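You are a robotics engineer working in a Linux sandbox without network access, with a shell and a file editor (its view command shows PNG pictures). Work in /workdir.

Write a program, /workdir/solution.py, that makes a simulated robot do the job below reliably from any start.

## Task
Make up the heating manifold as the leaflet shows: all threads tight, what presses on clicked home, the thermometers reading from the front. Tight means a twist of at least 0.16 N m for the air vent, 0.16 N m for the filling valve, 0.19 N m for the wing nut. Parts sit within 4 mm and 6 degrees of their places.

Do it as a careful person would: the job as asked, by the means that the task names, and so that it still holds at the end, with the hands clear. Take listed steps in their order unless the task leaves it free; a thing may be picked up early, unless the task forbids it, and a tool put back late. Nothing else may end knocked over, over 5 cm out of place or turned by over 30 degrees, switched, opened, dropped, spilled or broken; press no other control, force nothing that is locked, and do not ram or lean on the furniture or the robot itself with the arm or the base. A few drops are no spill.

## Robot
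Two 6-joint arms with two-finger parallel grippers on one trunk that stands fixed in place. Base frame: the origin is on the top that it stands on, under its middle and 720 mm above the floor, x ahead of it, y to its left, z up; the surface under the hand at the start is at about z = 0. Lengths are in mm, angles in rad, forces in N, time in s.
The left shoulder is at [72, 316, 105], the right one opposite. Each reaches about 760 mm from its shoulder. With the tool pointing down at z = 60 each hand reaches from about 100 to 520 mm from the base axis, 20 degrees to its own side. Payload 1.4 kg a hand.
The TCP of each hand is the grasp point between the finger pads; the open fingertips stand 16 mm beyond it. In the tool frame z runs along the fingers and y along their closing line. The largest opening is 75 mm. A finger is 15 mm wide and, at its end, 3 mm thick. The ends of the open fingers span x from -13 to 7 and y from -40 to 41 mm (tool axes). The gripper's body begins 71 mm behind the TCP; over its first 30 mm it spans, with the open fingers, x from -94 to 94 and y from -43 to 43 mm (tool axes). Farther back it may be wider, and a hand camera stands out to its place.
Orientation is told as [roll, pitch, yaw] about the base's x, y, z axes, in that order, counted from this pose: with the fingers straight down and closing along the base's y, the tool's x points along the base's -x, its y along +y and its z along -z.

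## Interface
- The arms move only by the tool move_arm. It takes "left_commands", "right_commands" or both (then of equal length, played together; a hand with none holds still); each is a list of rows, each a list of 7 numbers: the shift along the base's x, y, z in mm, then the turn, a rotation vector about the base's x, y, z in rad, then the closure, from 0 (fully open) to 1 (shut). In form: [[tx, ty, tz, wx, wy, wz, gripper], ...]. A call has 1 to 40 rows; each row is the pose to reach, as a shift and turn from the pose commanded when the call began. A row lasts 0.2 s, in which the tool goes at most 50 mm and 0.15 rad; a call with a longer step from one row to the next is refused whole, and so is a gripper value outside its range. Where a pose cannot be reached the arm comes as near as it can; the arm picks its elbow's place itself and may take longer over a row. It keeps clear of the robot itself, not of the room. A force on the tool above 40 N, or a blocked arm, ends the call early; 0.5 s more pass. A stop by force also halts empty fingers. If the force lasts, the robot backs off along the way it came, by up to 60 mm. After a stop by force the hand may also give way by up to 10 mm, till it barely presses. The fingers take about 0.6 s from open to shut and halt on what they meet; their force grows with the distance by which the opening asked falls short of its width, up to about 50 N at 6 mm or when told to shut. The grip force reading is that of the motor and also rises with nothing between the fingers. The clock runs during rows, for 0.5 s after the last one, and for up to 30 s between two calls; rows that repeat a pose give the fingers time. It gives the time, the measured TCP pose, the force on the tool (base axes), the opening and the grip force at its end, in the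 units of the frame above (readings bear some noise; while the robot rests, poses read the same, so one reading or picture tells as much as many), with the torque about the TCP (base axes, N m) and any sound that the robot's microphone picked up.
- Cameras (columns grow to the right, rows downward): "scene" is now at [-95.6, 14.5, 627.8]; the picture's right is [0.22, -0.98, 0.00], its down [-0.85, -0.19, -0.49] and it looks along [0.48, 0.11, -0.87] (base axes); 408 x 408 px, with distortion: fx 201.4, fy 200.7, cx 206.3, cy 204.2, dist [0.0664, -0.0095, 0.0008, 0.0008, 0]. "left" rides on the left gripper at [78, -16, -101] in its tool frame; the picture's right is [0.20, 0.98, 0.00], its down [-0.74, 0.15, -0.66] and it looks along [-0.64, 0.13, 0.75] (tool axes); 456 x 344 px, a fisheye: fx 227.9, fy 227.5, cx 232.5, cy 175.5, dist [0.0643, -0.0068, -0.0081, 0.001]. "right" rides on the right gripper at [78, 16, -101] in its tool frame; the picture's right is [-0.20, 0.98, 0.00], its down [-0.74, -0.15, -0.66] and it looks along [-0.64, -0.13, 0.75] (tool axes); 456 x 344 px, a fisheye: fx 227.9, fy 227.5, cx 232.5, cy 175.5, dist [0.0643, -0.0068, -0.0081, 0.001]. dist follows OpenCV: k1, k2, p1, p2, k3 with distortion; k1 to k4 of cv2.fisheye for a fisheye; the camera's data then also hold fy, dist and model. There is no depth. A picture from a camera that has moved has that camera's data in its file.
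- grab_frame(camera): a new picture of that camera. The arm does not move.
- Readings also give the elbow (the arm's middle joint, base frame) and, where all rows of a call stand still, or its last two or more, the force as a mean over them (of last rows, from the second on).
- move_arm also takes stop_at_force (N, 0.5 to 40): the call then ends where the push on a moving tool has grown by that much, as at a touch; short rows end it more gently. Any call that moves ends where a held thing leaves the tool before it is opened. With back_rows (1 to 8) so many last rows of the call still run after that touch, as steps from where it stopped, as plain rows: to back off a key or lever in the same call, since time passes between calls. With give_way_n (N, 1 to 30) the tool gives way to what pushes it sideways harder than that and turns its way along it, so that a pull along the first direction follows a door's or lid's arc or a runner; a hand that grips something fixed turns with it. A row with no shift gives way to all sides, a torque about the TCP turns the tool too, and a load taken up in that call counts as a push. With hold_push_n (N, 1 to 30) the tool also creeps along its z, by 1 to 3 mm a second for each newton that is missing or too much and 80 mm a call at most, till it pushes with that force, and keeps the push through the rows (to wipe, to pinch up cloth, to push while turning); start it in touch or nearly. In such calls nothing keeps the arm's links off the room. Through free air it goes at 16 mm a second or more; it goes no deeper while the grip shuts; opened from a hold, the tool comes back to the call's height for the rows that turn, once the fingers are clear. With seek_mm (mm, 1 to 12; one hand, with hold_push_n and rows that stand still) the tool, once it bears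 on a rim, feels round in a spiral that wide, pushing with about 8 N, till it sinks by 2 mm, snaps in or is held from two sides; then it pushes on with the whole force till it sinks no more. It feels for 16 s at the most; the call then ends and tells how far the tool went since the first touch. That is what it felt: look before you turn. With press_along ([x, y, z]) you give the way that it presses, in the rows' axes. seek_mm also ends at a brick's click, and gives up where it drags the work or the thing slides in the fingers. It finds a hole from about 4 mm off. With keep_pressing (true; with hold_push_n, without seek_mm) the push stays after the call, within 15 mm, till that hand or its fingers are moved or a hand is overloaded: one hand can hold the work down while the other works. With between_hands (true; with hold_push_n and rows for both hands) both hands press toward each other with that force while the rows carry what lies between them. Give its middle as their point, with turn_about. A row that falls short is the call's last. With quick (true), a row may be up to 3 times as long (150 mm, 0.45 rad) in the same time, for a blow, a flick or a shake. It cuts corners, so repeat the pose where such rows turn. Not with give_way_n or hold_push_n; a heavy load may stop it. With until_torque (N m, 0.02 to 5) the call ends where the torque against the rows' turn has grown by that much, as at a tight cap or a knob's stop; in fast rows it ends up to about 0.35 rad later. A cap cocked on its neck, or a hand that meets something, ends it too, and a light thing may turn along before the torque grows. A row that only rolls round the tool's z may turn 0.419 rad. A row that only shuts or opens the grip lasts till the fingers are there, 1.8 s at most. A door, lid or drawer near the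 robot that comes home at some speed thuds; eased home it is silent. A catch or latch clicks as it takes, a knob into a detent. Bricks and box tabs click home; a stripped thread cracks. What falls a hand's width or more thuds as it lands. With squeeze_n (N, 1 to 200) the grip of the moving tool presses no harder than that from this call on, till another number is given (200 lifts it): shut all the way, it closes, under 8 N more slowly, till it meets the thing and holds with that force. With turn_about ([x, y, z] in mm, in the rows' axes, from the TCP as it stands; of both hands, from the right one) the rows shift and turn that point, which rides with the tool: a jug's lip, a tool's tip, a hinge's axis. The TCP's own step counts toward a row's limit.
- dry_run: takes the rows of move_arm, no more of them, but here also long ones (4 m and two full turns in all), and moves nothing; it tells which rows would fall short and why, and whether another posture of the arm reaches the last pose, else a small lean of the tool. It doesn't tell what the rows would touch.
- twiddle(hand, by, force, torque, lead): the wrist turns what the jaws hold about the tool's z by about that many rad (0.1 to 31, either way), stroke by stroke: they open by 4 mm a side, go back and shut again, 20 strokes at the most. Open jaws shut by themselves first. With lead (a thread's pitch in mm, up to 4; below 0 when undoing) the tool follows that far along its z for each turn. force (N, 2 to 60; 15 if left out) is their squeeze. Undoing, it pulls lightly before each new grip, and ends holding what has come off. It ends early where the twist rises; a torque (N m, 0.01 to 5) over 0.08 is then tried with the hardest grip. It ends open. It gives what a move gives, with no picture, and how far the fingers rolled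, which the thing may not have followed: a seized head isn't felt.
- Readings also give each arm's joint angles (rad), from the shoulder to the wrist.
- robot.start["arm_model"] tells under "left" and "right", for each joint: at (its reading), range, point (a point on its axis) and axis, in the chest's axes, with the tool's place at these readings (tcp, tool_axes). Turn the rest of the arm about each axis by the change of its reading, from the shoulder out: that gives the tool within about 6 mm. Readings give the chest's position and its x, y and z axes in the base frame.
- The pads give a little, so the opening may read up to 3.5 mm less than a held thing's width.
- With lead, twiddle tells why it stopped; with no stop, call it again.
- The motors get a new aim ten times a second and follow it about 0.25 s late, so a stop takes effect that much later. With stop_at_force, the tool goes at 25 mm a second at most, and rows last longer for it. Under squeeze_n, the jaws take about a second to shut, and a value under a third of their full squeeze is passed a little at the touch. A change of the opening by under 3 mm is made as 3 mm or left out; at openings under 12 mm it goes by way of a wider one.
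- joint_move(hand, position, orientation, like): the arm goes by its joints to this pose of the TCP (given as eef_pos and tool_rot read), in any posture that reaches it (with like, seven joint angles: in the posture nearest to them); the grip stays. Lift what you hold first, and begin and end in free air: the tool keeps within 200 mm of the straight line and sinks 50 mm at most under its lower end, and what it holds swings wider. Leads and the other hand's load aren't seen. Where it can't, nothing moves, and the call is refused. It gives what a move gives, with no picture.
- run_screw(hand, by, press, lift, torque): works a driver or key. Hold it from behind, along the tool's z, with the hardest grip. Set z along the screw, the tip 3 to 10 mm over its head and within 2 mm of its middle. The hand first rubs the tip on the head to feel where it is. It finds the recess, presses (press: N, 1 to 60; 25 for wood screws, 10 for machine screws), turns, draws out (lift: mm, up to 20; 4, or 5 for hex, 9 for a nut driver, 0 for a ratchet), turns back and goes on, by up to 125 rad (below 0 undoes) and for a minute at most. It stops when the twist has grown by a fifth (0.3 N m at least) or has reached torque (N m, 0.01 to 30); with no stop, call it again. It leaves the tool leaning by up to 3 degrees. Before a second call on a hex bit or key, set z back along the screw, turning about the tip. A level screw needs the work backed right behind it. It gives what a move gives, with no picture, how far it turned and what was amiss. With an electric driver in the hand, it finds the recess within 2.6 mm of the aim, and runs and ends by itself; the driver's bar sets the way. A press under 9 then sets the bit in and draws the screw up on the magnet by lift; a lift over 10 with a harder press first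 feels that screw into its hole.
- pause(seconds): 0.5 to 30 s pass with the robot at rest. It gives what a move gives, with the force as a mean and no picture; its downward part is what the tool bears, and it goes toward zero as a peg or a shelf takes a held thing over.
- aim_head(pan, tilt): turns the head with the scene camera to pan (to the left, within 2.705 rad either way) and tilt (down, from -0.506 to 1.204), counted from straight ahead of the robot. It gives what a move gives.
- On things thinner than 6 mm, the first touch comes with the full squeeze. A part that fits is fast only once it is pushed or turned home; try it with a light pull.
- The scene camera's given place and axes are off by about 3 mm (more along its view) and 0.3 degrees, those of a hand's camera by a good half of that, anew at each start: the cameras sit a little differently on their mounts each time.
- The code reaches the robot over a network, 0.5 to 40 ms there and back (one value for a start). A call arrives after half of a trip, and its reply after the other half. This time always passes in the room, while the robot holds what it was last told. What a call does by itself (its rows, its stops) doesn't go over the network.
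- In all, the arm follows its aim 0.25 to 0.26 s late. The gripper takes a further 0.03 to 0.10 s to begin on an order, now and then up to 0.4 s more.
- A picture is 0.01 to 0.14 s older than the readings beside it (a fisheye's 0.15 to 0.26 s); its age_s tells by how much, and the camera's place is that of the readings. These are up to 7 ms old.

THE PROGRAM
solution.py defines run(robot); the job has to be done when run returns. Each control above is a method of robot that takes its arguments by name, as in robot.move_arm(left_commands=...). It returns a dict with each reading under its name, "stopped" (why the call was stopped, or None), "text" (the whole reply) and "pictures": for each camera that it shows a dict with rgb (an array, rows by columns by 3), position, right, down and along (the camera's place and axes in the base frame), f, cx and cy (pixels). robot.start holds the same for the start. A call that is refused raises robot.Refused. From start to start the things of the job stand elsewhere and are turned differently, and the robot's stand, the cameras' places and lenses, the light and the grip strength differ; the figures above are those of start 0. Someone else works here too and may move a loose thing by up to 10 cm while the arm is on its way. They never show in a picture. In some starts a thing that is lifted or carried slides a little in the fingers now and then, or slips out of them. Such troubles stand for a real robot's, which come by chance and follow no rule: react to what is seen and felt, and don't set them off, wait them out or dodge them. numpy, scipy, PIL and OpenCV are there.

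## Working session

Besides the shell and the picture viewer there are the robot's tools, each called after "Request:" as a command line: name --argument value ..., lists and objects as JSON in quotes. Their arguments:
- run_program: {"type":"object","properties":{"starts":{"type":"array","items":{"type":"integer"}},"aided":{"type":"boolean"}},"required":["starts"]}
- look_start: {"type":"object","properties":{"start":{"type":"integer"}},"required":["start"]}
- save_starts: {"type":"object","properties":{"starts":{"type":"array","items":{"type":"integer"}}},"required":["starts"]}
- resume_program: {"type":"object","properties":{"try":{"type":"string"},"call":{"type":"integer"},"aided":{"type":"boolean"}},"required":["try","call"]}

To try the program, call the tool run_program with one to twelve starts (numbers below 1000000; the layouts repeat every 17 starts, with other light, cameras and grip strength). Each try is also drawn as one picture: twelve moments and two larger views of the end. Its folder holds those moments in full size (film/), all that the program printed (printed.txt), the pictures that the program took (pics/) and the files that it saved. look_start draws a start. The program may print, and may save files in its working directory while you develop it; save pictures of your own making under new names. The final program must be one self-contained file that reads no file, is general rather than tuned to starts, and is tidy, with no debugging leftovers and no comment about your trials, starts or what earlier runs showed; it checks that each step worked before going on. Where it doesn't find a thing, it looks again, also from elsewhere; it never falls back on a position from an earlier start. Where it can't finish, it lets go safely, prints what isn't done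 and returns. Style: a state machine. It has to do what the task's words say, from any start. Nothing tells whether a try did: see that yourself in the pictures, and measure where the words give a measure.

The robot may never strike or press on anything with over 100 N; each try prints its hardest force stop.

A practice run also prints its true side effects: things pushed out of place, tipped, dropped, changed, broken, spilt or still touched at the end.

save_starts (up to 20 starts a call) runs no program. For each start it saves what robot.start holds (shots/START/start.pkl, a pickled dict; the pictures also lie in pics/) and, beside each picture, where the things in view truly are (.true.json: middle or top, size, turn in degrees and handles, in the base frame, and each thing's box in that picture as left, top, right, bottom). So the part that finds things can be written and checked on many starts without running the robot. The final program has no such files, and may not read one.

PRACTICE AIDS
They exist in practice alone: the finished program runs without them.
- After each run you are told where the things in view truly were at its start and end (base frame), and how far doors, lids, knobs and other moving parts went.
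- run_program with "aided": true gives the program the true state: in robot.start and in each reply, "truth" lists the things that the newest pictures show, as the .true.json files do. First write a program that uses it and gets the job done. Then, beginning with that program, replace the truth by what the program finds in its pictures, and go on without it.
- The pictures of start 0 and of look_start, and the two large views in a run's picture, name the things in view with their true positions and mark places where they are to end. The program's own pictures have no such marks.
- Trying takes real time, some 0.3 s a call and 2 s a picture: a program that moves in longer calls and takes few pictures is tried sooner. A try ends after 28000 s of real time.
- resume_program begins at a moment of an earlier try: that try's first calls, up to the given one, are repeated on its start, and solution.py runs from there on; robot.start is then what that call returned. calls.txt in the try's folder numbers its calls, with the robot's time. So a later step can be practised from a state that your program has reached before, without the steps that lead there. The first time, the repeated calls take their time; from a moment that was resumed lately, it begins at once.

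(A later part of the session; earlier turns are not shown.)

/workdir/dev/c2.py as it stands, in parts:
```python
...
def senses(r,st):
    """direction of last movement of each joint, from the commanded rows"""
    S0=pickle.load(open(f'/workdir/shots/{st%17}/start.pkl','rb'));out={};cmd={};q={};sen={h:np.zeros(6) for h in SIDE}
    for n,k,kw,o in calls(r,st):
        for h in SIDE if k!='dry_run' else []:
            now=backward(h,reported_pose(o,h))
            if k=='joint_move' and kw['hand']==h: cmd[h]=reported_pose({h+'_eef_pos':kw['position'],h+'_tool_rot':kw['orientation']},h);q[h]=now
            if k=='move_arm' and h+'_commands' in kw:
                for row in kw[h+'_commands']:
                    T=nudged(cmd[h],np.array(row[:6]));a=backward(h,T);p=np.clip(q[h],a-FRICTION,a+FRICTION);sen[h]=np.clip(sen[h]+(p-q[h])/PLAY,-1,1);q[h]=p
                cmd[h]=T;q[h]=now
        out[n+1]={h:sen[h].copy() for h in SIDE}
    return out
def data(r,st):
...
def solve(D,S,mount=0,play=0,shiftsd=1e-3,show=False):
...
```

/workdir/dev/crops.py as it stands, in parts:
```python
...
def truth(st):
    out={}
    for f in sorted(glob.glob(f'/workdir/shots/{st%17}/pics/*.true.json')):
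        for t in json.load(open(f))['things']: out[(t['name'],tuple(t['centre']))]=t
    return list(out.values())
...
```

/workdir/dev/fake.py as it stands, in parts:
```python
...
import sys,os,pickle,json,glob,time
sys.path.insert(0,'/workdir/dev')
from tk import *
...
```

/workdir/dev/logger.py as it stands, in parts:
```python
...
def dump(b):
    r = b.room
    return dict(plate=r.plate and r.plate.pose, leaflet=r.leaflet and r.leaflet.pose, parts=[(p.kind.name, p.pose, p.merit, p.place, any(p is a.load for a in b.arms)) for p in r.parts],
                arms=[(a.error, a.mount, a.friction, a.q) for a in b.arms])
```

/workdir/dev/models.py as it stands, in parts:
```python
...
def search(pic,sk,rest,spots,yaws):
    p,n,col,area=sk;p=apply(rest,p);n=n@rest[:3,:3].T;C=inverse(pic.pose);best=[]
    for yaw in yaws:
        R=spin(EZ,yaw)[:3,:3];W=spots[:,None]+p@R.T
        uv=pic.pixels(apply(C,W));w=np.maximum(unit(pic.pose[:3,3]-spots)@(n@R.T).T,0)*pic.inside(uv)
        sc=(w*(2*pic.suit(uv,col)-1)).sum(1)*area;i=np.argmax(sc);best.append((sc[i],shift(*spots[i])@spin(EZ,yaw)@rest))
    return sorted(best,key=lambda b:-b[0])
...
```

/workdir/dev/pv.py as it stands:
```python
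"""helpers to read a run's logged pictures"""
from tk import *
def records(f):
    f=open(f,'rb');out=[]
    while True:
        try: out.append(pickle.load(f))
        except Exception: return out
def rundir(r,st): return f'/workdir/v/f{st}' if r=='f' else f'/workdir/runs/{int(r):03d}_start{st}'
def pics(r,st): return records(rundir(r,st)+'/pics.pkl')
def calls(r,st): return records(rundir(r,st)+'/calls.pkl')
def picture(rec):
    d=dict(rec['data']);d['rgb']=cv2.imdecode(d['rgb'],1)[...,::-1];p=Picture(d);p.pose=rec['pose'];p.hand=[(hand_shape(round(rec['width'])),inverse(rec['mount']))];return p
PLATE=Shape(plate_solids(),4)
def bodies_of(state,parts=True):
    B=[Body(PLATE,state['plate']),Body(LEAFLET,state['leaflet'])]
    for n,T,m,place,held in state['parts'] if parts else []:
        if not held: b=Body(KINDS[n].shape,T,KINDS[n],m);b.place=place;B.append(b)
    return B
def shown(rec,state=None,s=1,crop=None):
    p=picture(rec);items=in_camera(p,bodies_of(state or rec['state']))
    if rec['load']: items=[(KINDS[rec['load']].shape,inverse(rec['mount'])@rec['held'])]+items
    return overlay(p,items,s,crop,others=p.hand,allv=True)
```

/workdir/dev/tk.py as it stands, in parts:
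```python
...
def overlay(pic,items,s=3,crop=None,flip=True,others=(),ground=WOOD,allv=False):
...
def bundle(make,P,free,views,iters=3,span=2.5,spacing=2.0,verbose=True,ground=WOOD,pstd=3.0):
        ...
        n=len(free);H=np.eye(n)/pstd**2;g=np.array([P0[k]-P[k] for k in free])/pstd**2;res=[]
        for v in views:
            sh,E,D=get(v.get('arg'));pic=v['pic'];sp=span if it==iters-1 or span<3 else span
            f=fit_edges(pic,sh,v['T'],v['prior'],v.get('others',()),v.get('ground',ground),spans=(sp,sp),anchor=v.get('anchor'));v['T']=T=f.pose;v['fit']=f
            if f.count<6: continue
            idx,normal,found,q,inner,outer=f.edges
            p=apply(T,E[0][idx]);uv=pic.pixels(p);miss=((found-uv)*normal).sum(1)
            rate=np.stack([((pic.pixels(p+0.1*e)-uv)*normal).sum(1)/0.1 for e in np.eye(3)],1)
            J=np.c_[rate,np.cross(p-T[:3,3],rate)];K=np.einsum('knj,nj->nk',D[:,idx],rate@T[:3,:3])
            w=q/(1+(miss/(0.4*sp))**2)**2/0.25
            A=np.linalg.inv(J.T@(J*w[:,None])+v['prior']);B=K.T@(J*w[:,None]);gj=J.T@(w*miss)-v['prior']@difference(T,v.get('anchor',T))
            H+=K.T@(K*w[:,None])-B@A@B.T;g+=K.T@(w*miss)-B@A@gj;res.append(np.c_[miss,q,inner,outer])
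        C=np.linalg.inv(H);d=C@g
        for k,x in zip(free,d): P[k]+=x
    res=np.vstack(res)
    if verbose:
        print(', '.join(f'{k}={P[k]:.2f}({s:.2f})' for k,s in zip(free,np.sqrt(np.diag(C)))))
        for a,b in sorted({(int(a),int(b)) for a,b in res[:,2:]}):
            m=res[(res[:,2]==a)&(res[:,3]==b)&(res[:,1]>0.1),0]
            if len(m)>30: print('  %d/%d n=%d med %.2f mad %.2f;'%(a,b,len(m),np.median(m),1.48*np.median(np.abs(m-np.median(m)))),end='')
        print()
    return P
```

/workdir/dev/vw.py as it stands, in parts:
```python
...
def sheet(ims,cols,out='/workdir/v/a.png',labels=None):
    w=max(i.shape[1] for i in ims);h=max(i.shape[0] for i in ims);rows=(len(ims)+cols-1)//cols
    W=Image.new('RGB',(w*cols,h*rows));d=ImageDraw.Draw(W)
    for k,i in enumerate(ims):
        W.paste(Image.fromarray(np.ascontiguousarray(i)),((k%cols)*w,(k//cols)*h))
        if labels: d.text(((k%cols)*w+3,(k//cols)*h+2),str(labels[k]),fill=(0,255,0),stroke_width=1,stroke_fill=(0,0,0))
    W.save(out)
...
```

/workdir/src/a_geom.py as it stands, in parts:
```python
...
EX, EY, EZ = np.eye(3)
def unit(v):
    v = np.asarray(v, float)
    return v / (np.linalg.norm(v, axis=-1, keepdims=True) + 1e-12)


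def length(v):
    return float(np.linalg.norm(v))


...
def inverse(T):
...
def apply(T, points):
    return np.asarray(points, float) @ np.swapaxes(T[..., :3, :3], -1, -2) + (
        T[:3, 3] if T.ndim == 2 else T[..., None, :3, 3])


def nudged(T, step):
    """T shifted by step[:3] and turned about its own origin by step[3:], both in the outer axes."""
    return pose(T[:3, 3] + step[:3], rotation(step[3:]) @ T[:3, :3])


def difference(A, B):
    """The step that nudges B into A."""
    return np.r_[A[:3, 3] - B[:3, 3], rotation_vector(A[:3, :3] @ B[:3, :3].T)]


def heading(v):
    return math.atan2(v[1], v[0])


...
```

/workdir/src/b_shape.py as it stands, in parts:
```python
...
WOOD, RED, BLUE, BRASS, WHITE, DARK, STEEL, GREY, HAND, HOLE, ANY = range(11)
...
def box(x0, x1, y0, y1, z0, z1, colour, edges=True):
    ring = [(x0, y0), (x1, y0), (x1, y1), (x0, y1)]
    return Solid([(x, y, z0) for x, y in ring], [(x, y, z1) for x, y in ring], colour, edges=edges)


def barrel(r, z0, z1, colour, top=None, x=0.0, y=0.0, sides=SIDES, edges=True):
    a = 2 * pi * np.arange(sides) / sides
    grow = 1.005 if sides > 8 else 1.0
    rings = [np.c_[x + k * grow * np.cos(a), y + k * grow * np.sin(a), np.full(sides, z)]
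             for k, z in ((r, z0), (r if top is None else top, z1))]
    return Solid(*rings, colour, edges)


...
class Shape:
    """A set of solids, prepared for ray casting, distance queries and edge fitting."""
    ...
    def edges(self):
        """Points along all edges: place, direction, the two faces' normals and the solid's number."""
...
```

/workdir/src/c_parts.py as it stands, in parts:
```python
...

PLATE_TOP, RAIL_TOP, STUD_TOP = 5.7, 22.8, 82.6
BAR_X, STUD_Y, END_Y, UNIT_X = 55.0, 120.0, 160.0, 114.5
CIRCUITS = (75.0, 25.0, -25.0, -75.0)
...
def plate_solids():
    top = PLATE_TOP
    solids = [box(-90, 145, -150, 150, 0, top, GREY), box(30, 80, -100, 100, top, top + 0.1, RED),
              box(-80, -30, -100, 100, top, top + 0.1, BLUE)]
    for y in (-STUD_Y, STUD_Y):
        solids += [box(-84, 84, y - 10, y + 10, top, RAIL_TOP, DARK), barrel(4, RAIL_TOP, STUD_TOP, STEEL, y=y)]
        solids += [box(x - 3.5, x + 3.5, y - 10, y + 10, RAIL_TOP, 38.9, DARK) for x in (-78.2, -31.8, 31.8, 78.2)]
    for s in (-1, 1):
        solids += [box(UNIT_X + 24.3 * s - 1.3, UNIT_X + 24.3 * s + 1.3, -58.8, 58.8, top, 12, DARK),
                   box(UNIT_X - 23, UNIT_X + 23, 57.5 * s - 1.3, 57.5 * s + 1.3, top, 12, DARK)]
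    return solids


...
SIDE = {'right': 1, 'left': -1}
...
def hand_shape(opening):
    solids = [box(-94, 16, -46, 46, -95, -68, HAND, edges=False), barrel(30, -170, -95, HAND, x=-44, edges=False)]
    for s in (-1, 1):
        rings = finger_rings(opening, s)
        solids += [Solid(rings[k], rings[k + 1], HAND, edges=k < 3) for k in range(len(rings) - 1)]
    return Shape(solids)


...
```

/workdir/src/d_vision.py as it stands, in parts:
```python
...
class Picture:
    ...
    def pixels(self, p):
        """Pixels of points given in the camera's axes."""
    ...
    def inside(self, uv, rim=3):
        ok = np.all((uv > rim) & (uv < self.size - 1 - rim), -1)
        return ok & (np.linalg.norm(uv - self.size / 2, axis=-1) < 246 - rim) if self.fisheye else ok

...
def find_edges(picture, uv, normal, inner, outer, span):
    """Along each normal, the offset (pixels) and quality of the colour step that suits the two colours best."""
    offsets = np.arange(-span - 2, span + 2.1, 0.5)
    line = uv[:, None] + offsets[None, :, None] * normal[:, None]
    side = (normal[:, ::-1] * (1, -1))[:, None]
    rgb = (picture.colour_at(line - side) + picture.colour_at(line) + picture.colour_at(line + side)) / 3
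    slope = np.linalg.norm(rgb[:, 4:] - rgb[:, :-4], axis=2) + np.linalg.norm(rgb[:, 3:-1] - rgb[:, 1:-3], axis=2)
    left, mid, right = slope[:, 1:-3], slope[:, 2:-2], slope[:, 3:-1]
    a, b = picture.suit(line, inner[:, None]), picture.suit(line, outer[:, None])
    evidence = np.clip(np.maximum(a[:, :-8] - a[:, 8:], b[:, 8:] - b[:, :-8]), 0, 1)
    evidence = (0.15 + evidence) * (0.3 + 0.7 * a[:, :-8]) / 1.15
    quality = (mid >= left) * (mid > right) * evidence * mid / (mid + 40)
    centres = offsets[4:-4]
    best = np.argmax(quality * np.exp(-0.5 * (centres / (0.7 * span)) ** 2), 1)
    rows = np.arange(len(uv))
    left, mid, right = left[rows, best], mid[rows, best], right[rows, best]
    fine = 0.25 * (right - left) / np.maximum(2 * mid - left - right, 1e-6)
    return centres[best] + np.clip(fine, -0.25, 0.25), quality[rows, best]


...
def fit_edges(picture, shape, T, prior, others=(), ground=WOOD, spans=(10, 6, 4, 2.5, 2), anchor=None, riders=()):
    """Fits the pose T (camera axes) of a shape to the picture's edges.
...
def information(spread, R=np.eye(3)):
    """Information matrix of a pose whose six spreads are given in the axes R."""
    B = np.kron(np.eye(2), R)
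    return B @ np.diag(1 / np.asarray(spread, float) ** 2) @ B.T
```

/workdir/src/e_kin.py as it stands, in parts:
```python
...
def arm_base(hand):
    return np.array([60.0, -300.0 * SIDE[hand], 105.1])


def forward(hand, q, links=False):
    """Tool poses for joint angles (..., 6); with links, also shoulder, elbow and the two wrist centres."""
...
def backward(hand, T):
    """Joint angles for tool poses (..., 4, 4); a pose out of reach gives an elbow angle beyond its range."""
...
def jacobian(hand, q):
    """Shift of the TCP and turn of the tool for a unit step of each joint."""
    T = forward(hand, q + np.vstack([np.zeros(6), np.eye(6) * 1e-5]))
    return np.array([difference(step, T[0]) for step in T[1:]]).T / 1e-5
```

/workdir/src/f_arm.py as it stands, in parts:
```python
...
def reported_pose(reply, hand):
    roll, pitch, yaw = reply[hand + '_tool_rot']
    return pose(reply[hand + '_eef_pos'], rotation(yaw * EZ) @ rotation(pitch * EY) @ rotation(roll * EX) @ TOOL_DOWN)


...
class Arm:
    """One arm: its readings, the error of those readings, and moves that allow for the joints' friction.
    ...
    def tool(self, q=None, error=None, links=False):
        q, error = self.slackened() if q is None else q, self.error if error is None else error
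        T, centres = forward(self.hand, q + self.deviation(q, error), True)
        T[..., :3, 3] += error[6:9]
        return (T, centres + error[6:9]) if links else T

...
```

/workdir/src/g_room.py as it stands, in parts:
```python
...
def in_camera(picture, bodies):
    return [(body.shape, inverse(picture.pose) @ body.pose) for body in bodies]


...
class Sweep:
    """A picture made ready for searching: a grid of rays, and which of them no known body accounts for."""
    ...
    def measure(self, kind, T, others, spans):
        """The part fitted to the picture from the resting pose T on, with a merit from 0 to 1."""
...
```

```bash
cd /workdir && python3 - <<'E'
import sys,re;sys.path.insert(0,'/workdir/dev')
from pv import *
c=0
for st in (0,4,11):
  cmd={}
  for n,k,kw,o in calls(10,st):
    for h in SIDE:
        if k=='joint_move' and kw['hand']==h: cmd[h]=reported_pose({h+'_eef_pos':kw['position'],h+'_tool_rot':kw['orientation']},h)
        if h+'_commands' in kw:
            Q=[backward(h,nudged(cmd[h],np.array(r[:6]))) for r in kw[h+'_commands']]
            if k=='move_arm': cmd[h]=nudged(cmd[h],np.array(kw[h+'_commands'][-1][:6]))
            elif 'short' in o['text']:
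                r=int(re.search(r'\(row (\d+)',o['text']).group(1));c+=1
                if c%3==0: print(st,n,len(Q),o['text'][22:260],'\n    ',Q[r-2],Q[r-1])
s=pickle.load(open('shots/0/start.pkl','rb'))
print([j['range'] for j in s['arm_model']['right']['joints']] if 'joints' in s['arm_model']['right'] else s['arm_model']['right'])
E
```

```text
0 62 18 short: row 16, 17, 18 (row 16: joint 6 at its end (1 is at the shoulder); short by 4.0 mm and 2.862 rad; another posture of the arm reaches the last pose) 
     [-1.168 -0.194  1.847  1.349  1.635  1.069] [-1.181 -0.215  1.867  1.347  1.66   1.269]
4 88 20 hort: row 16, 17, 18, 19, 20 (row 16: joint 6 at its end (1 is at the shoulder); short by 4.0 mm and 2.723 rad; another posture of the arm reaches the last pose) 
     [ 0.425  0.243  1.412  0.745  1.01  -0.84 ] [ 0.433  0.199  1.463  0.7    1.014 -1.022]
4 91 20 hort: row 16, 17, 18, 19, 20 (row 16: joint 6 at its end (1 is at the shoulder); short by 2.0 mm and 2.827 rad; another posture of the arm reaches the last pose) 
     [ 0.5    0.332  1.406  0.926  1.159 -0.875] [ 0.513  0.293  1.458  0.893  1.173 -1.06 ]
4 94 21 hort: row 16, 17, 18, 19, 20, 21 (row 16: joint 6 at its end (1 is at the shoulder); short by 2.0 mm and 2.862 rad; another posture of the arm reaches the last pose) 
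     [ 0.496  0.336  1.339  0.979  1.151 -0.83 ] [ 0.51   0.297  1.391  0.948  1.166 -1.024]
4 121 19 hort: row 17 (row 17: joint 4 at its end (1 is at the shoulder); short by 13.0 mm and 4.538 rad; another posture of the arm reaches the last pose) 
     [-0.963 -0.438  2.079  1.257  1.142  0.92 ] [-1.068 -0.485  2.127  1.258  1.138  1.032]
11 34 17 short: row 16, 17 (row 16: joint 6 at its end (1 is at the shoulder); short by 4.0 mm and 2.147 rad; another posture of the arm reaches the last pose) 
     [ 1.33  -0.085  1.899  1.362  2.294 -1.198] [ 1.365 -0.069  1.895  1.403  2.323 -1.346]
11 67 21 short: row 16, 17, 18, 19, 20, 21 (row 16: joint 4 at its end (1 is at the shoulder); short by 24.0 mm and 5.358 rad; another posture of the arm reaches the last pose) 
     [-0.619  0.482  1.179  1.127  1.933 -0.869] [-0.562  0.514  1.146  1.113  1.973 -1.023]
11 70 23 short: row 17, 18, 19, 20, 21, 22, 23 (row 17: joint 4 at its end (1 is at the shoulder); short by 25.0 mm and 5.498 rad; another posture of the arm reaches the last pose) 
     [-0.616  0.501  1.102  1.191  1.938 -0.872] [-0.56   0.532  1.067  1.178  1.977 -1.025]
{'at': [0.01065, 0.44262, 0.0, 1.29015, 1.41372, 1.55055, 0.0185], 'range': [[-2.58309, 3.01942], [-1.53589, 2.05949], [0.0, 0.0], [0.03491, 3.05433], [-1.53589, 1.53589], [0.03491, 3.10669], [-2.05949, 2.05949]], 'point': [[60.0, -300.0, -40.9], [80.0, -299.8, 0.0], [80.0, -299.8, 0.0], [193.0, -298.6, 238.6], [444.5, -295.9, 258.3], [483.6, -295.5, 184.1], [444.0, -295.2, 149.0]], 'axis': [[0.0, 0.0, 1.0], [-0.0106, 0.9999, 0.0], [0.0, 0.0, 0.0], [-0.0106, 0.9999, 0.0], [-0.0106, 0.9999, 0.0], [-0.9999, -0.0106, 0.0048], [-0.005, 0.0203, -0.9998]], 'slides': [False, False, False, False, False, False, False], 'tcp': [399.3, -292.2, 18.3], 'tool_axes':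 [[-1.0, 0.0079, 0.0051], [0.008, 0.9998, 0.0202], [-0.005, 0.0203, -0.9998]]}
```

```bash
cd /workdir && python3 - <<'E'
import sys,re;sys.path.insert(0,'/workdir/dev')
from pv import *
from c2 import data
D,S=data('10',4);P={r['n']:r for r in pics(10,4)};ims=[]
for d in (D[0],D[2],D[4],D[9]):
    p=picture(P[d[1]]);uv=p.pixels(apply(d[4],[(0,120,50),(0,-120,50)]));k=np.argmin(np.linalg.norm(apply(d[4],[(0,120,50),(0,-120,50)]),axis=1)+1000*~p.inside(uv,20))
    ims.append(overlay(p,[(PLATE,d[4])],4,(uv[k,0]-85,uv[k,1]-55,uv[k,0]+85,uv[k,1]+55),others=p.hand,allv=True))
sheet(ims,2)
E
```

```text
(no output)
```

View /workdir/v/a.png

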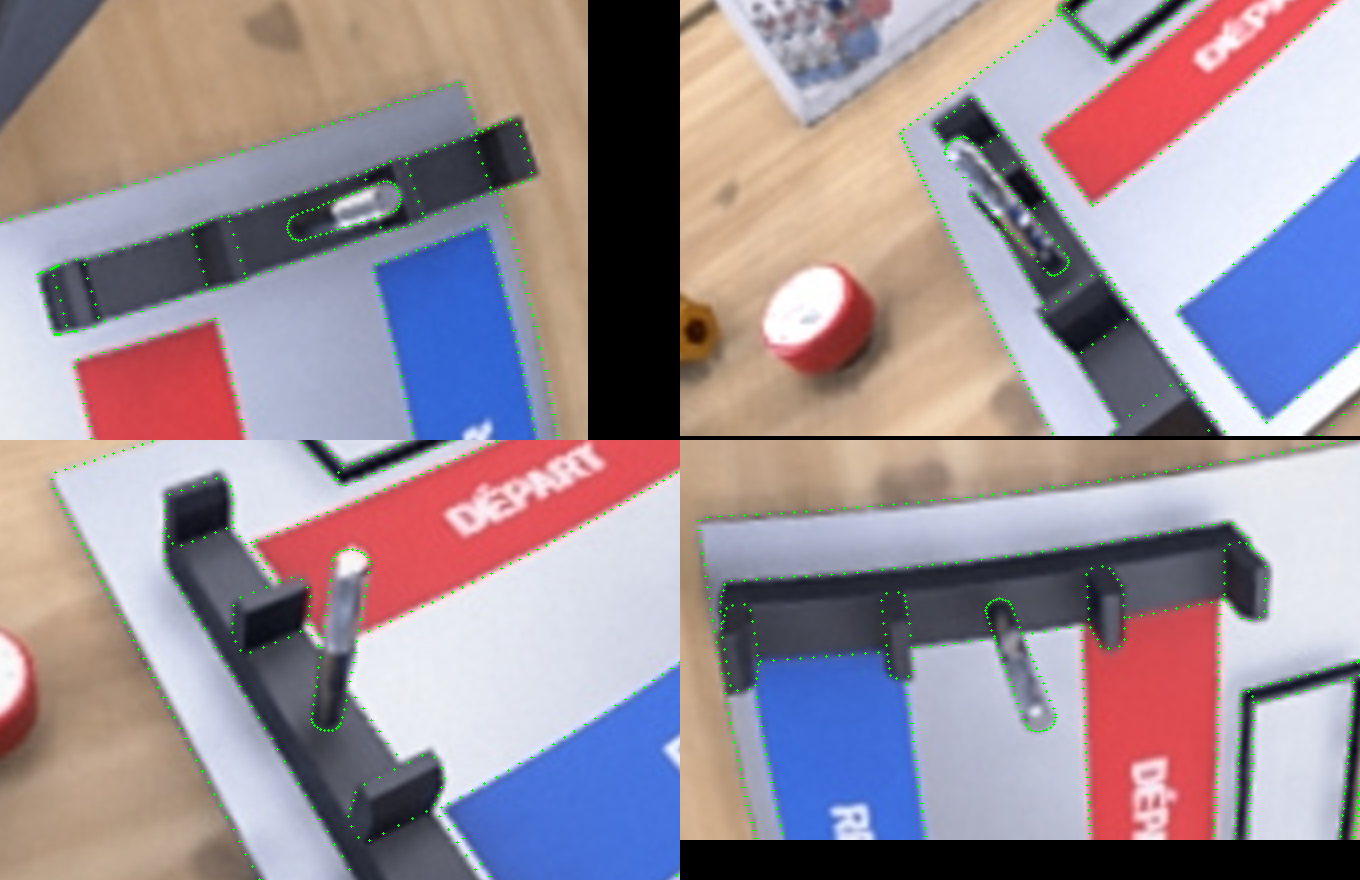

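```bash
cd /workdir && cat > dev/c3.py <<'E'
from pv import *
from c2 import data
P0=dict(x0=-90,x1=145,y=150,top=5.7,s0=30,s1=80,sy=100,rx=84,ry0=110,ry1=130,rt=22.8,st=82.6,sr=4,l0=28.3,l1=35.3,l2=74.7,l3=81.7,lt=38.9,ux=114.5,fo=25.6,fi=23,fyo=58.8,fyi=56.2,ft=12)
def make(P):
    g=type('P',(),P);top=g.top
    S=[box(g.x0,g.x1,-g.y,g.y,0,top,GREY),box(g.s0,g.s1,-g.sy,g.sy,top,top+.1,RED),box(-g.s1,-g.s0,-g.sy,g.sy,top,top+.1,BLUE)]
    for s in (-1,1):
        S+=[box(-g.rx,g.rx,s*g.ry0,s*g.ry1,top,g.rt,DARK),barrel(g.sr,g.rt,g.st,STEEL,y=120*s)]
        S+=[box(t*a,t*b,s*g.ry0,s*g.ry1,g.rt,g.lt,DARK) for t in (-1,1) for a,b in ((g.l0,g.l1),(g.l2,g.l3))]
        S+=[box(g.ux+s*g.fi,g.ux+s*g.fo,-g.fyo,g.fyo,top,g.ft,DARK),box(g.ux-g.fi,g.ux+g.fi,s*g.fyi,s*g.fyo,top,g.ft,DARK)]
    return S
keys=[k for k in P0];sh=Shape(make(P0),4.01);E=sh.edges()[0];Dk=[]
for k in keys:
    Q=dict(P0);Q[k]+=1e-5;Dk.append((Shape(make(Q),4.01).edges()[0]-E)/1e-5)
Dk=np.array(Dk);pairs=[(GREY,WOOD),(RED,GREY),(BLUE,GREY),(DARK,GREY),(DARK,WOOD)]
names=keys+['f','fy','cx','cy','k1']+['b%d%d'%p for p in pairs];sd=np.r_[[1.0]*len(keys),.01,.005,1,1,.01,[.5]*len(pairs)];sd[[0,2]]=.01
for run,st in [a.split(':') for a in sys.argv[1:]]:
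  st=int(st);D,S=data(run,st);PP={r['n']:r for r in pics(run,st)}
  for hand in SIDE:
    H=np.diag(1/sd**2);g=np.zeros(len(sd));ms=[]
    for d in D:
        if d[0]!=hand: continue
        p=picture(PP[d[1]]);p.pose=S['plate']@inverse(d[4]);f=fit_edges(p,sh,d[4],information([20]*3+[.1]*3),p.hand+in_camera(p,bodies_of(S)[1:]),spans=(2.5,2));T=f.pose
        idx,normal,found,q,inner,outer=f.edges;x=apply(T,E[idx]);uv=p.pixels(x);miss=((found-uv)*normal).sum(1)
        rate=np.stack([((p.pixels(x+0.1*e)-uv)*normal).sum(1)/0.1 for e in np.eye(3)],1);J=np.c_[rate,np.cross(x-T[:3,3],rate)];c=uv-p.middle
        K=np.c_[np.einsum('knj,nj->nk',Dk[:,idx],rate@T[:3,:3]),(c*normal).sum(1),c[:,1]*normal[:,1],normal,(c*normal).sum(1)*(c**2).sum(1)/228**2,np.array([(inner==a)&(outer==b) for a,b in pairs]).T]
        w=q/(1+(miss/.7)**2)**2/.25;A=np.linalg.inv(J.T@(J*w[:,None]));B=K.T@(J*w[:,None]);H+=K.T@(K*w[:,None])-B@A@B.T;g+=K.T@(w*miss)-B@A@(J.T@(w*miss));ms.append(miss[q>.1])
    x=np.linalg.solve(H,g)
    if (st,hand)==(int(sys.argv[1].split(':')[1]),'right'): print('      ',' '.join('%5s'%n for n in names))
    print('%2d %s'%(st,hand[:3]),' '.join('%5.2f'%(v*(100 if n in('f','fy','k1') else 1)) for n,v in zip(names,x)),'mad %.2f'%(1.48*np.median(np.abs(np.concatenate(ms)))))
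E
python3 dev/c3.py 10:0 10:4 10:11
```

```text
          x0    x1     y   top    s0    s1    sy    rx   ry0   ry1    rt    st    sr    l0    l1    l2    l3    lt    ux    fo    fi   fyo   fyi    ft     f    fy    cx    cy    k1   b70   b17   b27   b57   b50
 0 rig  0.00 -0.19  0.00  0.04  0.06  0.08  0.00 -0.14  0.20 -0.02 -0.05 -0.21 -0.05 -0.06 -0.10 -0.13  0.34  0.59 -0.29 -0.29 -0.21 -0.34 -0.34  0.28  0.33 -0.08 -0.44 -0.78 -0.09 -0.23 -0.16 -0.11 -0.10 -0.05 mad 0.26
 0 lef -0.00 -0.23 -0.00 -0.23  0.01 -0.01  0.02 -0.25  0.06 -0.00 -0.12 -0.35 -0.06 -0.20  0.00 -0.12  0.25  0.34 -0.33 -0.15 -0.28 -0.32 -0.57  0.10 -0.05 -0.06  0.21 -0.55 -0.15 -0.27 -0.14 -0.11 -0.11 -0.08 mad 0.25
 4 rig -0.00 -0.12 -0.00  0.22  0.02  0.21  0.17 -0.06  0.29  0.16  0.21  0.22 -0.13 -0.15  0.16 -0.05  0.52  0.78 -0.10 -0.07 -0.21 -0.18 -0.52  0.23 -0.01  0.08 -0.32 -0.38 -0.13 -0.29 -0.25 -0.21 -0.18 -0.19 mad 0.34
 4 lef -0.00 -0.02 -0.00  0.15  0.18  0.19  0.31 -0.14  0.35  0.16 -0.05 -0.19 -0.04 -0.03 -0.02  0.14  0.42  0.63 -0.06 -0.15 -0.14 -0.23 -0.27 -0.05 -0.14 -0.09 -0.23 -0.24 -0.08 -0.11 -0.16 -0.06 -0.06 -0.12 mad 0.26
11 rig -0.00  0.14 -0.00  0.48  0.10  0.23  0.25 -0.09  0.47  0.31  0.44  0.45 -0.07 -0.18  0.18  0.01  0.60  0.97 -0.04 -0.12 -0.29 -0.11 -0.53  0.42  0.04  0.09 -0.15  0.04  0.05 -0.27 -0.33 -0.27 -0.27 -0.24 mad 0.42
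11 lef -0.00  0.08 -0.00  0.71 -0.03  0.22  0.27 -0.08  0.41  0.18  0.67  0.81 -0.14 -0.26  0.06 -0.15  0.31  1.28 -0.05 -0.07 -0.26 -0.21 -0.37  0.58  0.27 -0.20 -0.00 -0.57 -0.13 -0.31 -0.29 -0.26 -0.17 -0.21 mad 0.31
```

```bash
cd /workdir && cat > dev/c4.py <<'E'
from pv import *
from c2 import data
def feats(h,q,sen):
    T,L=forward(h,q,True);J=jacobian(h,q);F={};I=np.eye(6)
    for k in range(6):
        F['off%d'%k]=(J[:,k],.05);F['gain%d'%k]=(J[:,k]*(q[k]-[0,.3,1.4,1,1.57,0][k]),.01);F['play%d'%k]=(-J[:,k]*sen[k],.004)
        com=apply(T,[-30,0,-80]);Jc=J[:3,k]+np.cross(J[3:,k],com-T[:3,3]);F['sag%d'%k]=(J[:,k]*-Jc[2]/100,.02 if k>2 else .004)
        F['sgn%d'%k]=(J[:,k]*np.tanh(-Jc[2]/10),.004)
    cam=apply(T,[78,16*SIDE[h],-101])
    for k in range(3):
        e=T[:3,k];F['mt%d'%k]=(np.r_[e,0,0,0],2);F['mr%d'%k]=(np.r_[np.cross(e,T[:3,3]-cam),e],.004)
        e=I[k,:3];F['bt%d'%k]=(np.r_[e,0,0,0],5);F['br%d'%k]=(np.r_[np.cross(e,T[:3,3]-arm_base(h)),e],.01)
    for n,(a,b) in enumerate(((0,1),(1,2),(2,3))): F['len%d'%n]=(np.r_[unit(L[b]-L[a]),0,0,0],2)
    rad=unit((L[0]-arm_base(h)));fore=unit(L[2]-L[1]);F['twist0']=(np.r_[np.cross(rad,T[:3,3]-L[0]),rad],.01);F['twist1']=(np.r_[np.cross(fore,T[:3,3]-L[2]),fore],.01)
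    w=unit(L[3]-L[2]);F['twist2']=(np.r_[np.cross(w,T[:3,3]-L[2]),w],.01)
    return F,T
def fit(sets,use,show=False):
    R=[];loo=[];ev=0
    for h,D,S in sets:
        A=[];b=[];W=[];Ms=[]
        for _,n,q,sen,T,cov,m,m0 in D:
            F,N=feats(h,q,sen);C=S['plate']@inverse(T);d=difference(C@inverse(m),N);names=[k for k in F if k.rstrip('0123456789') in use or k in use]
            M=np.eye(6);M[:3,3:]=np.cross(S['plate'][:3,3]-N[:3,3],np.eye(3));B=np.kron(np.eye(2),C[:3,:3])
            A.append(M@np.array([F[k][0]*F[k][1] for k in names]).T);b.append(M@d);W.append(np.linalg.cholesky(np.linalg.inv(B@cov@B.T*4+np.diag([.3]*3+[3e-6]*3))).T)
        A,b,W=map(np.array,(A,b,W));WA=W@A;Wb=(W@b[...,None])[...,0]
        def sol(i): X=WA[i].reshape(-1,len(names));return np.linalg.solve(X.T@X+np.eye(len(names)),X.T@Wb[i].ravel())
        x=sol(slice(None));R.append(b-A@x);loo+=[b[i]-A[i]@sol(np.arange(len(b))!=i) for i in range(len(b))]
        if show: print(h,' '.join('%s %.1f'%(k,v*F[k][1]*(1 if F[k][1]>.5 else 1000)) for k,v in zip(names,x) if k.startswith(show)))
    f=lambda R:np.r_[np.sqrt((R[:,:3]**2).mean(0)),np.degrees(np.sqrt((R[:,3:]**2).mean(0)))].round(2)
    print(use[3:],f(np.vstack(R)),'loo',f(np.array(loo)))
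sets=[]
for run,st in [a.split(':') for a in sys.argv[1:]]:
    D,S=data(run,int(st));sets+=[(h,[d for d in D if d[0]==h],S) for h in SIDE]
base=['off','bt','sag']
for extra in ([],['play'],['mt'],['mr'],['br'],['gain'],['len'],['twist'],['sgn'],['play','mt','mr'],['play','mt','mr','br'],['play','mt','mr','gain'],['play','mt','mr','twist'],['play','mt','mr','br','gain','twist','len','sgn']): fit(sets,base+extra)
fit(sets,base+['play','mt','mr','br','gain','twist'],('br','gain','twist'))
E
python3 dev/c4.py 10:0 10:4 10:11
```

```text
[] [1.1  1.19 1.27 0.43 0.48 0.2 ] loo [1.97 1.81 1.87 0.5  0.53 0.24]
['play'] [0.82 0.81 1.23 0.4  0.43 0.19] loo [1.92 1.79 2.46 0.48 0.49 0.25]
['mt'] [0.81 1.01 1.33 0.42 0.45 0.21] loo [1.86 1.97 2.03 0.5  0.5  0.26]
['mr'] [0.85 1.02 1.32 0.42 0.45 0.2 ] loo [1.95 1.93 1.93 0.49 0.51 0.25]
['br'] [0.95 1.07 0.78 0.33 0.25 0.17] loo [1.92 1.64 1.24 0.39 0.36 0.21]
['gain'] [0.98 1.06 1.15 0.42 0.44 0.19] loo [2.25 1.99 1.8  0.5  0.52 0.31]
['len'] [1.04 1.16 1.22 0.43 0.48 0.2 ] loo [2.11 2.   1.95 0.49 0.53 0.23]
['twist'] [1.03 1.02 1.47 0.36 0.42 0.18] loo [2.49 1.72 2.18 0.46 0.49 0.28]
['sgn'] [1.09 1.1  1.27 0.41 0.46 0.2 ] loo [2.12 1.91 1.94 0.5  0.54 0.24]
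['play', 'mt', 'mr'] [0.63 0.66 1.22 0.37 0.4  0.19] loo [1.86 1.88 2.73 0.47 0.5  0.28]
['play', 'mt', 'mr', 'br'] [0.4  0.49 0.63 0.28 0.18 0.15] loo [1.4  1.3  1.56 0.35 0.27 0.2 ]
['play', 'mt', 'mr', 'gain'] [0.61 0.65 1.18 0.37 0.37 0.16] loo [2.32 2.24 2.84 0.47 0.5  0.34]
['play', 'mt', 'mr', 'twist'] [0.71 0.57 1.3  0.32 0.34 0.16] loo [1.94 1.77 2.87 0.46 0.42 0.26]
['play', 'mt', 'mr', 'br', 'gain', 'twist', 'len', 'sgn'] [0.35 0.31 0.53 0.26 0.16 0.1 ] loo [2.14 1.68 1.41 0.38 0.3  0.21]
right gain0 3.3 gain1 2.3 gain2 0.9 gain3 -0.9 gain4 0.5 gain5 0.1 br0 -7.9 br1 -18.8 br2 0.2 twist0 1.7 twist1 -1.7 twist2 -0.2
left gain0 -1.4 gain1 5.3 gain2 2.1 gain3 3.5 gain4 -8.1 gain5 -0.2 br0 1.3 br1 -9.7 br2 0.4 twist0 2.8 twist1 -1.5 twist2 0.9
right gain0 2.1 gain1 3.0 gain2 0.0 gain3 -0.0 gain4 -0.8 gain5 -0.6 br0 -3.9 br1 -18.0 br2 0.2 twist0 -0.3 twist1 -2.5 twist2 1.3
left gain0 -2.8 gain1 -4.2 gain2 -6.3 gain3 9.6 gain4 -0.7 gain5 3.2 br0 2.6 br1 0.1 br2 0.1 twist0 -1.8 twist1 2.3 twist2 -4.9
right gain0 8.4 gain1 6.6 gain2 2.0 gain3 1.2 gain4 0.3 gain5 -1.0 br0 -3.1 br1 -4.8 br2 0.1 twist0 2.7 twist1 -7.9 twist2 3.7
left gain0 2.9 gain1 4.2 gain2 2.0 gain3 2.4 gain4 0.3 gain5 -0.0 br0 4.4 br1 -17.3 br2 -0.1 twist0 0.3 twist1 -6.3 twist2 1.0
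['play', 'mt', 'mr', 'br', 'gain', 'twist'] [0.39 0.39 0.6  0.28 0.16 0.1 ] loo [2.1  1.71 1.54 0.39 0.29 0.23]
```

```bash
cd /workdir && python3 - <<'E'
f='src/c_parts.py';s=open(f).read()
s=s.replace("PLATE_TOP, RAIL_TOP, STUD_TOP = 5.7, 22.8, 82.6","PLATE_TOP, RAIL_TOP, STUD_TOP = 6.0, 23.0, 83.0")
s=s.replace("RAIL_TOP, 38.9, DARK) for x in (-78.2, -31.8, 31.8, 78.2)]","RAIL_TOP, 39.8, DARK) for x in (-78.4, -31.7, 31.7, 78.4)]")
s=s.replace("box(UNIT_X + 24.3 * s - 1.3, UNIT_X + 24.3 * s + 1.3, -58.8, 58.8, top, 12, DARK)","box(UNIT_X + 22.8 * s, UNIT_X + 25.5 * s, -58.5, 58.5, top, 12.3, DARK)")
s=s.replace("box(UNIT_X - 23, UNIT_X + 23, 57.5 * s - 1.3, 57.5 * s + 1.3, top, 12, DARK)","box(UNIT_X - 22.8, UNIT_X + 22.8, 55.8 * s, 58.5 * s, top, 12.3, DARK)")
s=s.replace("160.0, 114.5","160.0, 114.3")
open(f,'w').write(s)
f='src/d_vision.py';s=open(f).read()
s=s.replace("return centres[best] + np.clip(fine, -0.25, 0.25), quality","return centres[best] + np.clip(fine, -0.25, 0.25) + 0.15, quality")
open(f,'w').write(s)
E
rm v/sight*; python3 dev/c4.py 10:0 10:4 10:11 | sed -n '1p;5p;11p'
cat > dev/c5.py <<'E'
from pv import *
from c2 import data,senses
from crops import truth
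import importlib.util
src=open('/workdir/dev/c4.py').read().split('def fit(')[0];exec(src)
def marks(r,st):
    f=f'/workdir/v/marks{r}_{st}.pkl'
    if os.path.exists(f): return pickle.load(open(f,'rb'))
    P=pics(r,st);S=pickle.load(open(rundir(r,st)+'/state.pkl','rb'));sen=senses(r,st);out=[];TR=truth(st);B=bodies_of(S)
    for h,(e,m,_,q) in zip(SIDE,S['arms']):
        a=Arm.__new__(Arm);a.hand=h;a.error=e
        for rec in [x for x in P if x['hand']==h][1:]:
            p=picture(rec);p.pose=a.tool(rec['q'])@m;p.hand=[(hand_shape(75),inverse(m))];sw=Sweep(p,B[:2]);obs=[]
            for b in B[2:]:
                c=apply(inverse(p.pose),b.middle);t=[t for t in TR if length(t['centre']-b.middle)<20]
                if not t or length(c)>380 or not p.inside(p.pixels(c),15) or b.kind.size.max()>120: continue
                g=sw.measure(b.kind,b.pose,p.hand+in_camera(p,[x for x in B if x is not b]),(9,6,4,2.5,2))
                if g.merit>.6: obs.append((b.kind.name,np.array(t[0]['centre']),apply(inverse(p.pose),g.middle)))
            out.append((h,rec['n'],rec['q'],sen[rec['n']][h],m,obs))
    pickle.dump(out,open(f,'wb'));return out
def fit(sets,use,show=False):
    R=[];RM=[]
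    for h,D,S,M in sets:
        A=[];b=[];W=[];names=[k for k in feats(h,M[0][2],M[0][3])[0] if k.rstrip('0123456789') in use or k in use];psd=np.array([6,6,1,1e-5,1e-5,.01]) if 'pt' not in use else np.array([6,6,1,.02,.02,.01])
        for _,n,q,sen,T,cov,m,m0 in D:
            F,N=feats(h,q,sen);C=S['plate']@inverse(T);d=difference(C@inverse(m),N);Mx=np.eye(6);Mx[:3,3:]=np.cross(S['plate'][:3,3]-N[:3,3],np.eye(3));B=np.kron(np.eye(2),C[:3,:3])
            A.append(np.c_[Mx@np.array([F[k][0]*F[k][1] for k in names]).T,-np.diag(psd)]);b.append(difference(S['plate'],N@m@T));W.append(np.linalg.cholesky(np.linalg.inv(B@cov@B.T*4+np.diag([.3]*3+[3e-6]*3))).T)
        A2=[];b2=[]
        for _,n,q,sen,m,obs in M:
            F,N=feats(h,q,sen);G=np.array([F[k][0]*F[k][1] for k in names]).T
            for name,t,c in obs:
                p=apply(N@m,c);ray=unit((N@m)[:3,:3]@c);u=unit(np.cross(ray,EZ));Bs=np.array([u,np.cross(ray,u)])
                A2.append(np.c_[Bs@(G[:3]+np.cross(G[3:].T,p-N[:3,3]).T),np.zeros((2,6))]);b2.append(Bs@(t-p))
        A,b,W,A2,b2=map(np.array,(A,b,W,A2,b2));X=np.vstack([(W@A).reshape(-1,A.shape[2]),A2.reshape(-1,A.shape[2])/1.0]);y=np.r_[(W@b[...,None]).ravel(),b2.ravel()/1.0]
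        x=np.linalg.solve(X.T@X+np.eye(X.shape[1]),X.T@y);R.append(b-A@x);RM.append(b2-A2@x)
        if show: print(h,len(b2),' '.join('%s %.1f'%(k,v*F[k][1]*(1 if F[k][1]>.5 else 1000)) for k,v in zip(names,x) if k.startswith(show)),'plate',(S['plate'][:3,3]+x[-6:-3]*psd[:3]).round(1),(x[-3:]*psd[3:]*1000+[0,0,1000*heading(S['plate'][:3,0])]).round(1))
    f=lambda R:np.r_[np.sqrt((R[:,:3]**2).mean(0)),np.degrees(np.sqrt((R[:,3:]**2).mean(0)))].round(2)
    print(use[2:],f(np.vstack(R)),'marks',np.sqrt((np.vstack(RM)**2).mean(0)).round(2))
sets=[]
for run,st in [a.split(':') for a in sys.argv[1:]]:
    D,S=data(run,int(st));M=marks(run,int(st));sets+=[(h,[d for d in D if d[0]==h],S,[d for d in M if d[0]==h]) for h in SIDE]
base=['off','sag']
for extra in ([],['play'],['mt'],['mr'],['bt'],['br'],['pt'],['gain'],['len'],['twist'],['play','mt','mr'],['play','mt','mr','br','bt'],['play','mt','mr','br','gain','twist','len','sgn','bt']): fit(sets,base+extra)
fit(sets,base+['play','mt','mr','br','bt','pt'],('br','bt','mt','mr'))
E
python3 dev/c5.py 10:0 10:4 10:11
```

```text
[] [1.1  1.24 1.21 0.36 0.46 0.19] loo [2.01 1.85 1.83 0.42 0.52 0.23]
['br'] [0.97 1.13 0.73 0.28 0.25 0.16] loo [1.88 1.67 1.23 0.34 0.34 0.2 ]
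['play', 'mt', 'mr', 'br'] [0.37 0.49 0.56 0.21 0.2  0.13] loo [1.71 1.64 1.61 0.29 0.3  0.19]
[] [1.68 1.9  1.48 0.44 0.63 0.21] marks [4.02 3.09]
['play'] [1.52 1.69 1.51 0.42 0.6  0.26] marks [3.08 2.56]
['mt'] [1.53 1.8  1.46 0.43 0.62 0.21] marks [3.75 2.98]
['mr'] [1.53 1.86 1.58 0.46 0.63 0.23] marks [3.82 2.96]
['bt'] [1.23 1.17 1.43 0.38 0.54 0.18] marks [1.21 1.34]
['br'] [1.62 1.54 1.8  0.57 0.53 0.18] marks [2.93 2.11]
['pt'] [1.68 1.86 1.31 0.3  0.39 0.2 ] marks [3.97 3.07]
['gain'] [1.47 1.2  1.47 0.42 0.59 0.37] marks [2.3  1.87]
['len'] [1.72 1.88 1.36 0.45 0.56 0.21] marks [3.94 3.  ]
['twist'] [1.67 1.74 1.65 0.41 0.57 0.22] marks [3.91 2.95]
['play', 'mt', 'mr'] [1.37 1.56 1.53 0.4  0.59 0.25] marks [2.95 2.37]
['play', 'mt', 'mr', 'br', 'bt'] [0.49 0.55 0.56 0.29 0.21 0.12] marks [0.71 0.81]
['play', 'mt', 'mr', 'br', 'gain', 'twist', 'len', 'sgn', 'bt'] [0.39 0.41 0.45 0.28 0.17 0.1 ] marks [0.51 0.61]
right 19 mt0 0.1 mr0 0.1 bt0 5.3 br0 0.6 mt1 0.3 mr1 -2.0 bt1 -1.0 br1 -17.7 mt2 -0.8 mr2 -0.2 bt2 -1.2 br2 0.1 plate [399.6  50.2  -1.4] [4.8 5.  1. ]
left 23 mt0 -0.4 mr0 -0.9 bt0 11.5 br0 -3.6 mt1 0.2 mr1 0.2 bt1 1.1 br1 -8.3 mt2 -0.6 mr2 -0.3 bt2 -4.7 br2 0.0 plate [399.4  49.7  -1.1] [-5.2  3.7 -2.8]
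right 21 mt0 -0.2 mr0 -1.6 bt0 8.0 br0 1.2 mt1 0.3 mr1 0.6 bt1 1.4 br1 -27.0 mt2 -1.2 mr2 -0.2 bt2 -3.8 br2 0.3 plate [ 400.2 -150.    -0.9] [ 0.8 -1.2 -1.2]
left 23 mt0 0.1 mr0 0.1 bt0 16.4 br0 -6.3 mt1 2.6 mr1 0.4 bt1 2.3 br1 -17.3 mt2 2.2 mr2 -1.3 bt2 -16.2 br2 -0.3 plate [ 398.7 -150.3    1.1] [-13.3   4.8  -4.7]
right 14 mt0 -0.3 mr0 -1.6 bt0 -6.0 br0 -0.0 mt1 0.1 mr1 -4.2 bt1 -0.1 br1 -12.8 mt2 -1.0 mr2 -0.2 bt2 -4.1 br2 -0.1 plate [ 399.8 -149.7   -1.3] [ 1.1 -3.3 -0.8]
left 21 mt0 -0.2 mr0 0.2 bt0 -11.5 br0 1.1 mt1 -0.6 mr1 -2.2 bt1 -1.9 br1 -11.6 mt2 -1.5 mr2 -0.1 bt2 1.2 br2 -0.3 plate [ 400.  -149.7   -1.2] [-1.9  7.7 -1.7]
['play', 'mt', 'mr', 'br', 'bt', 'pt'] [0.47 0.56 0.54 0.25 0.2  0.12] marks [0.71 0.74]
```

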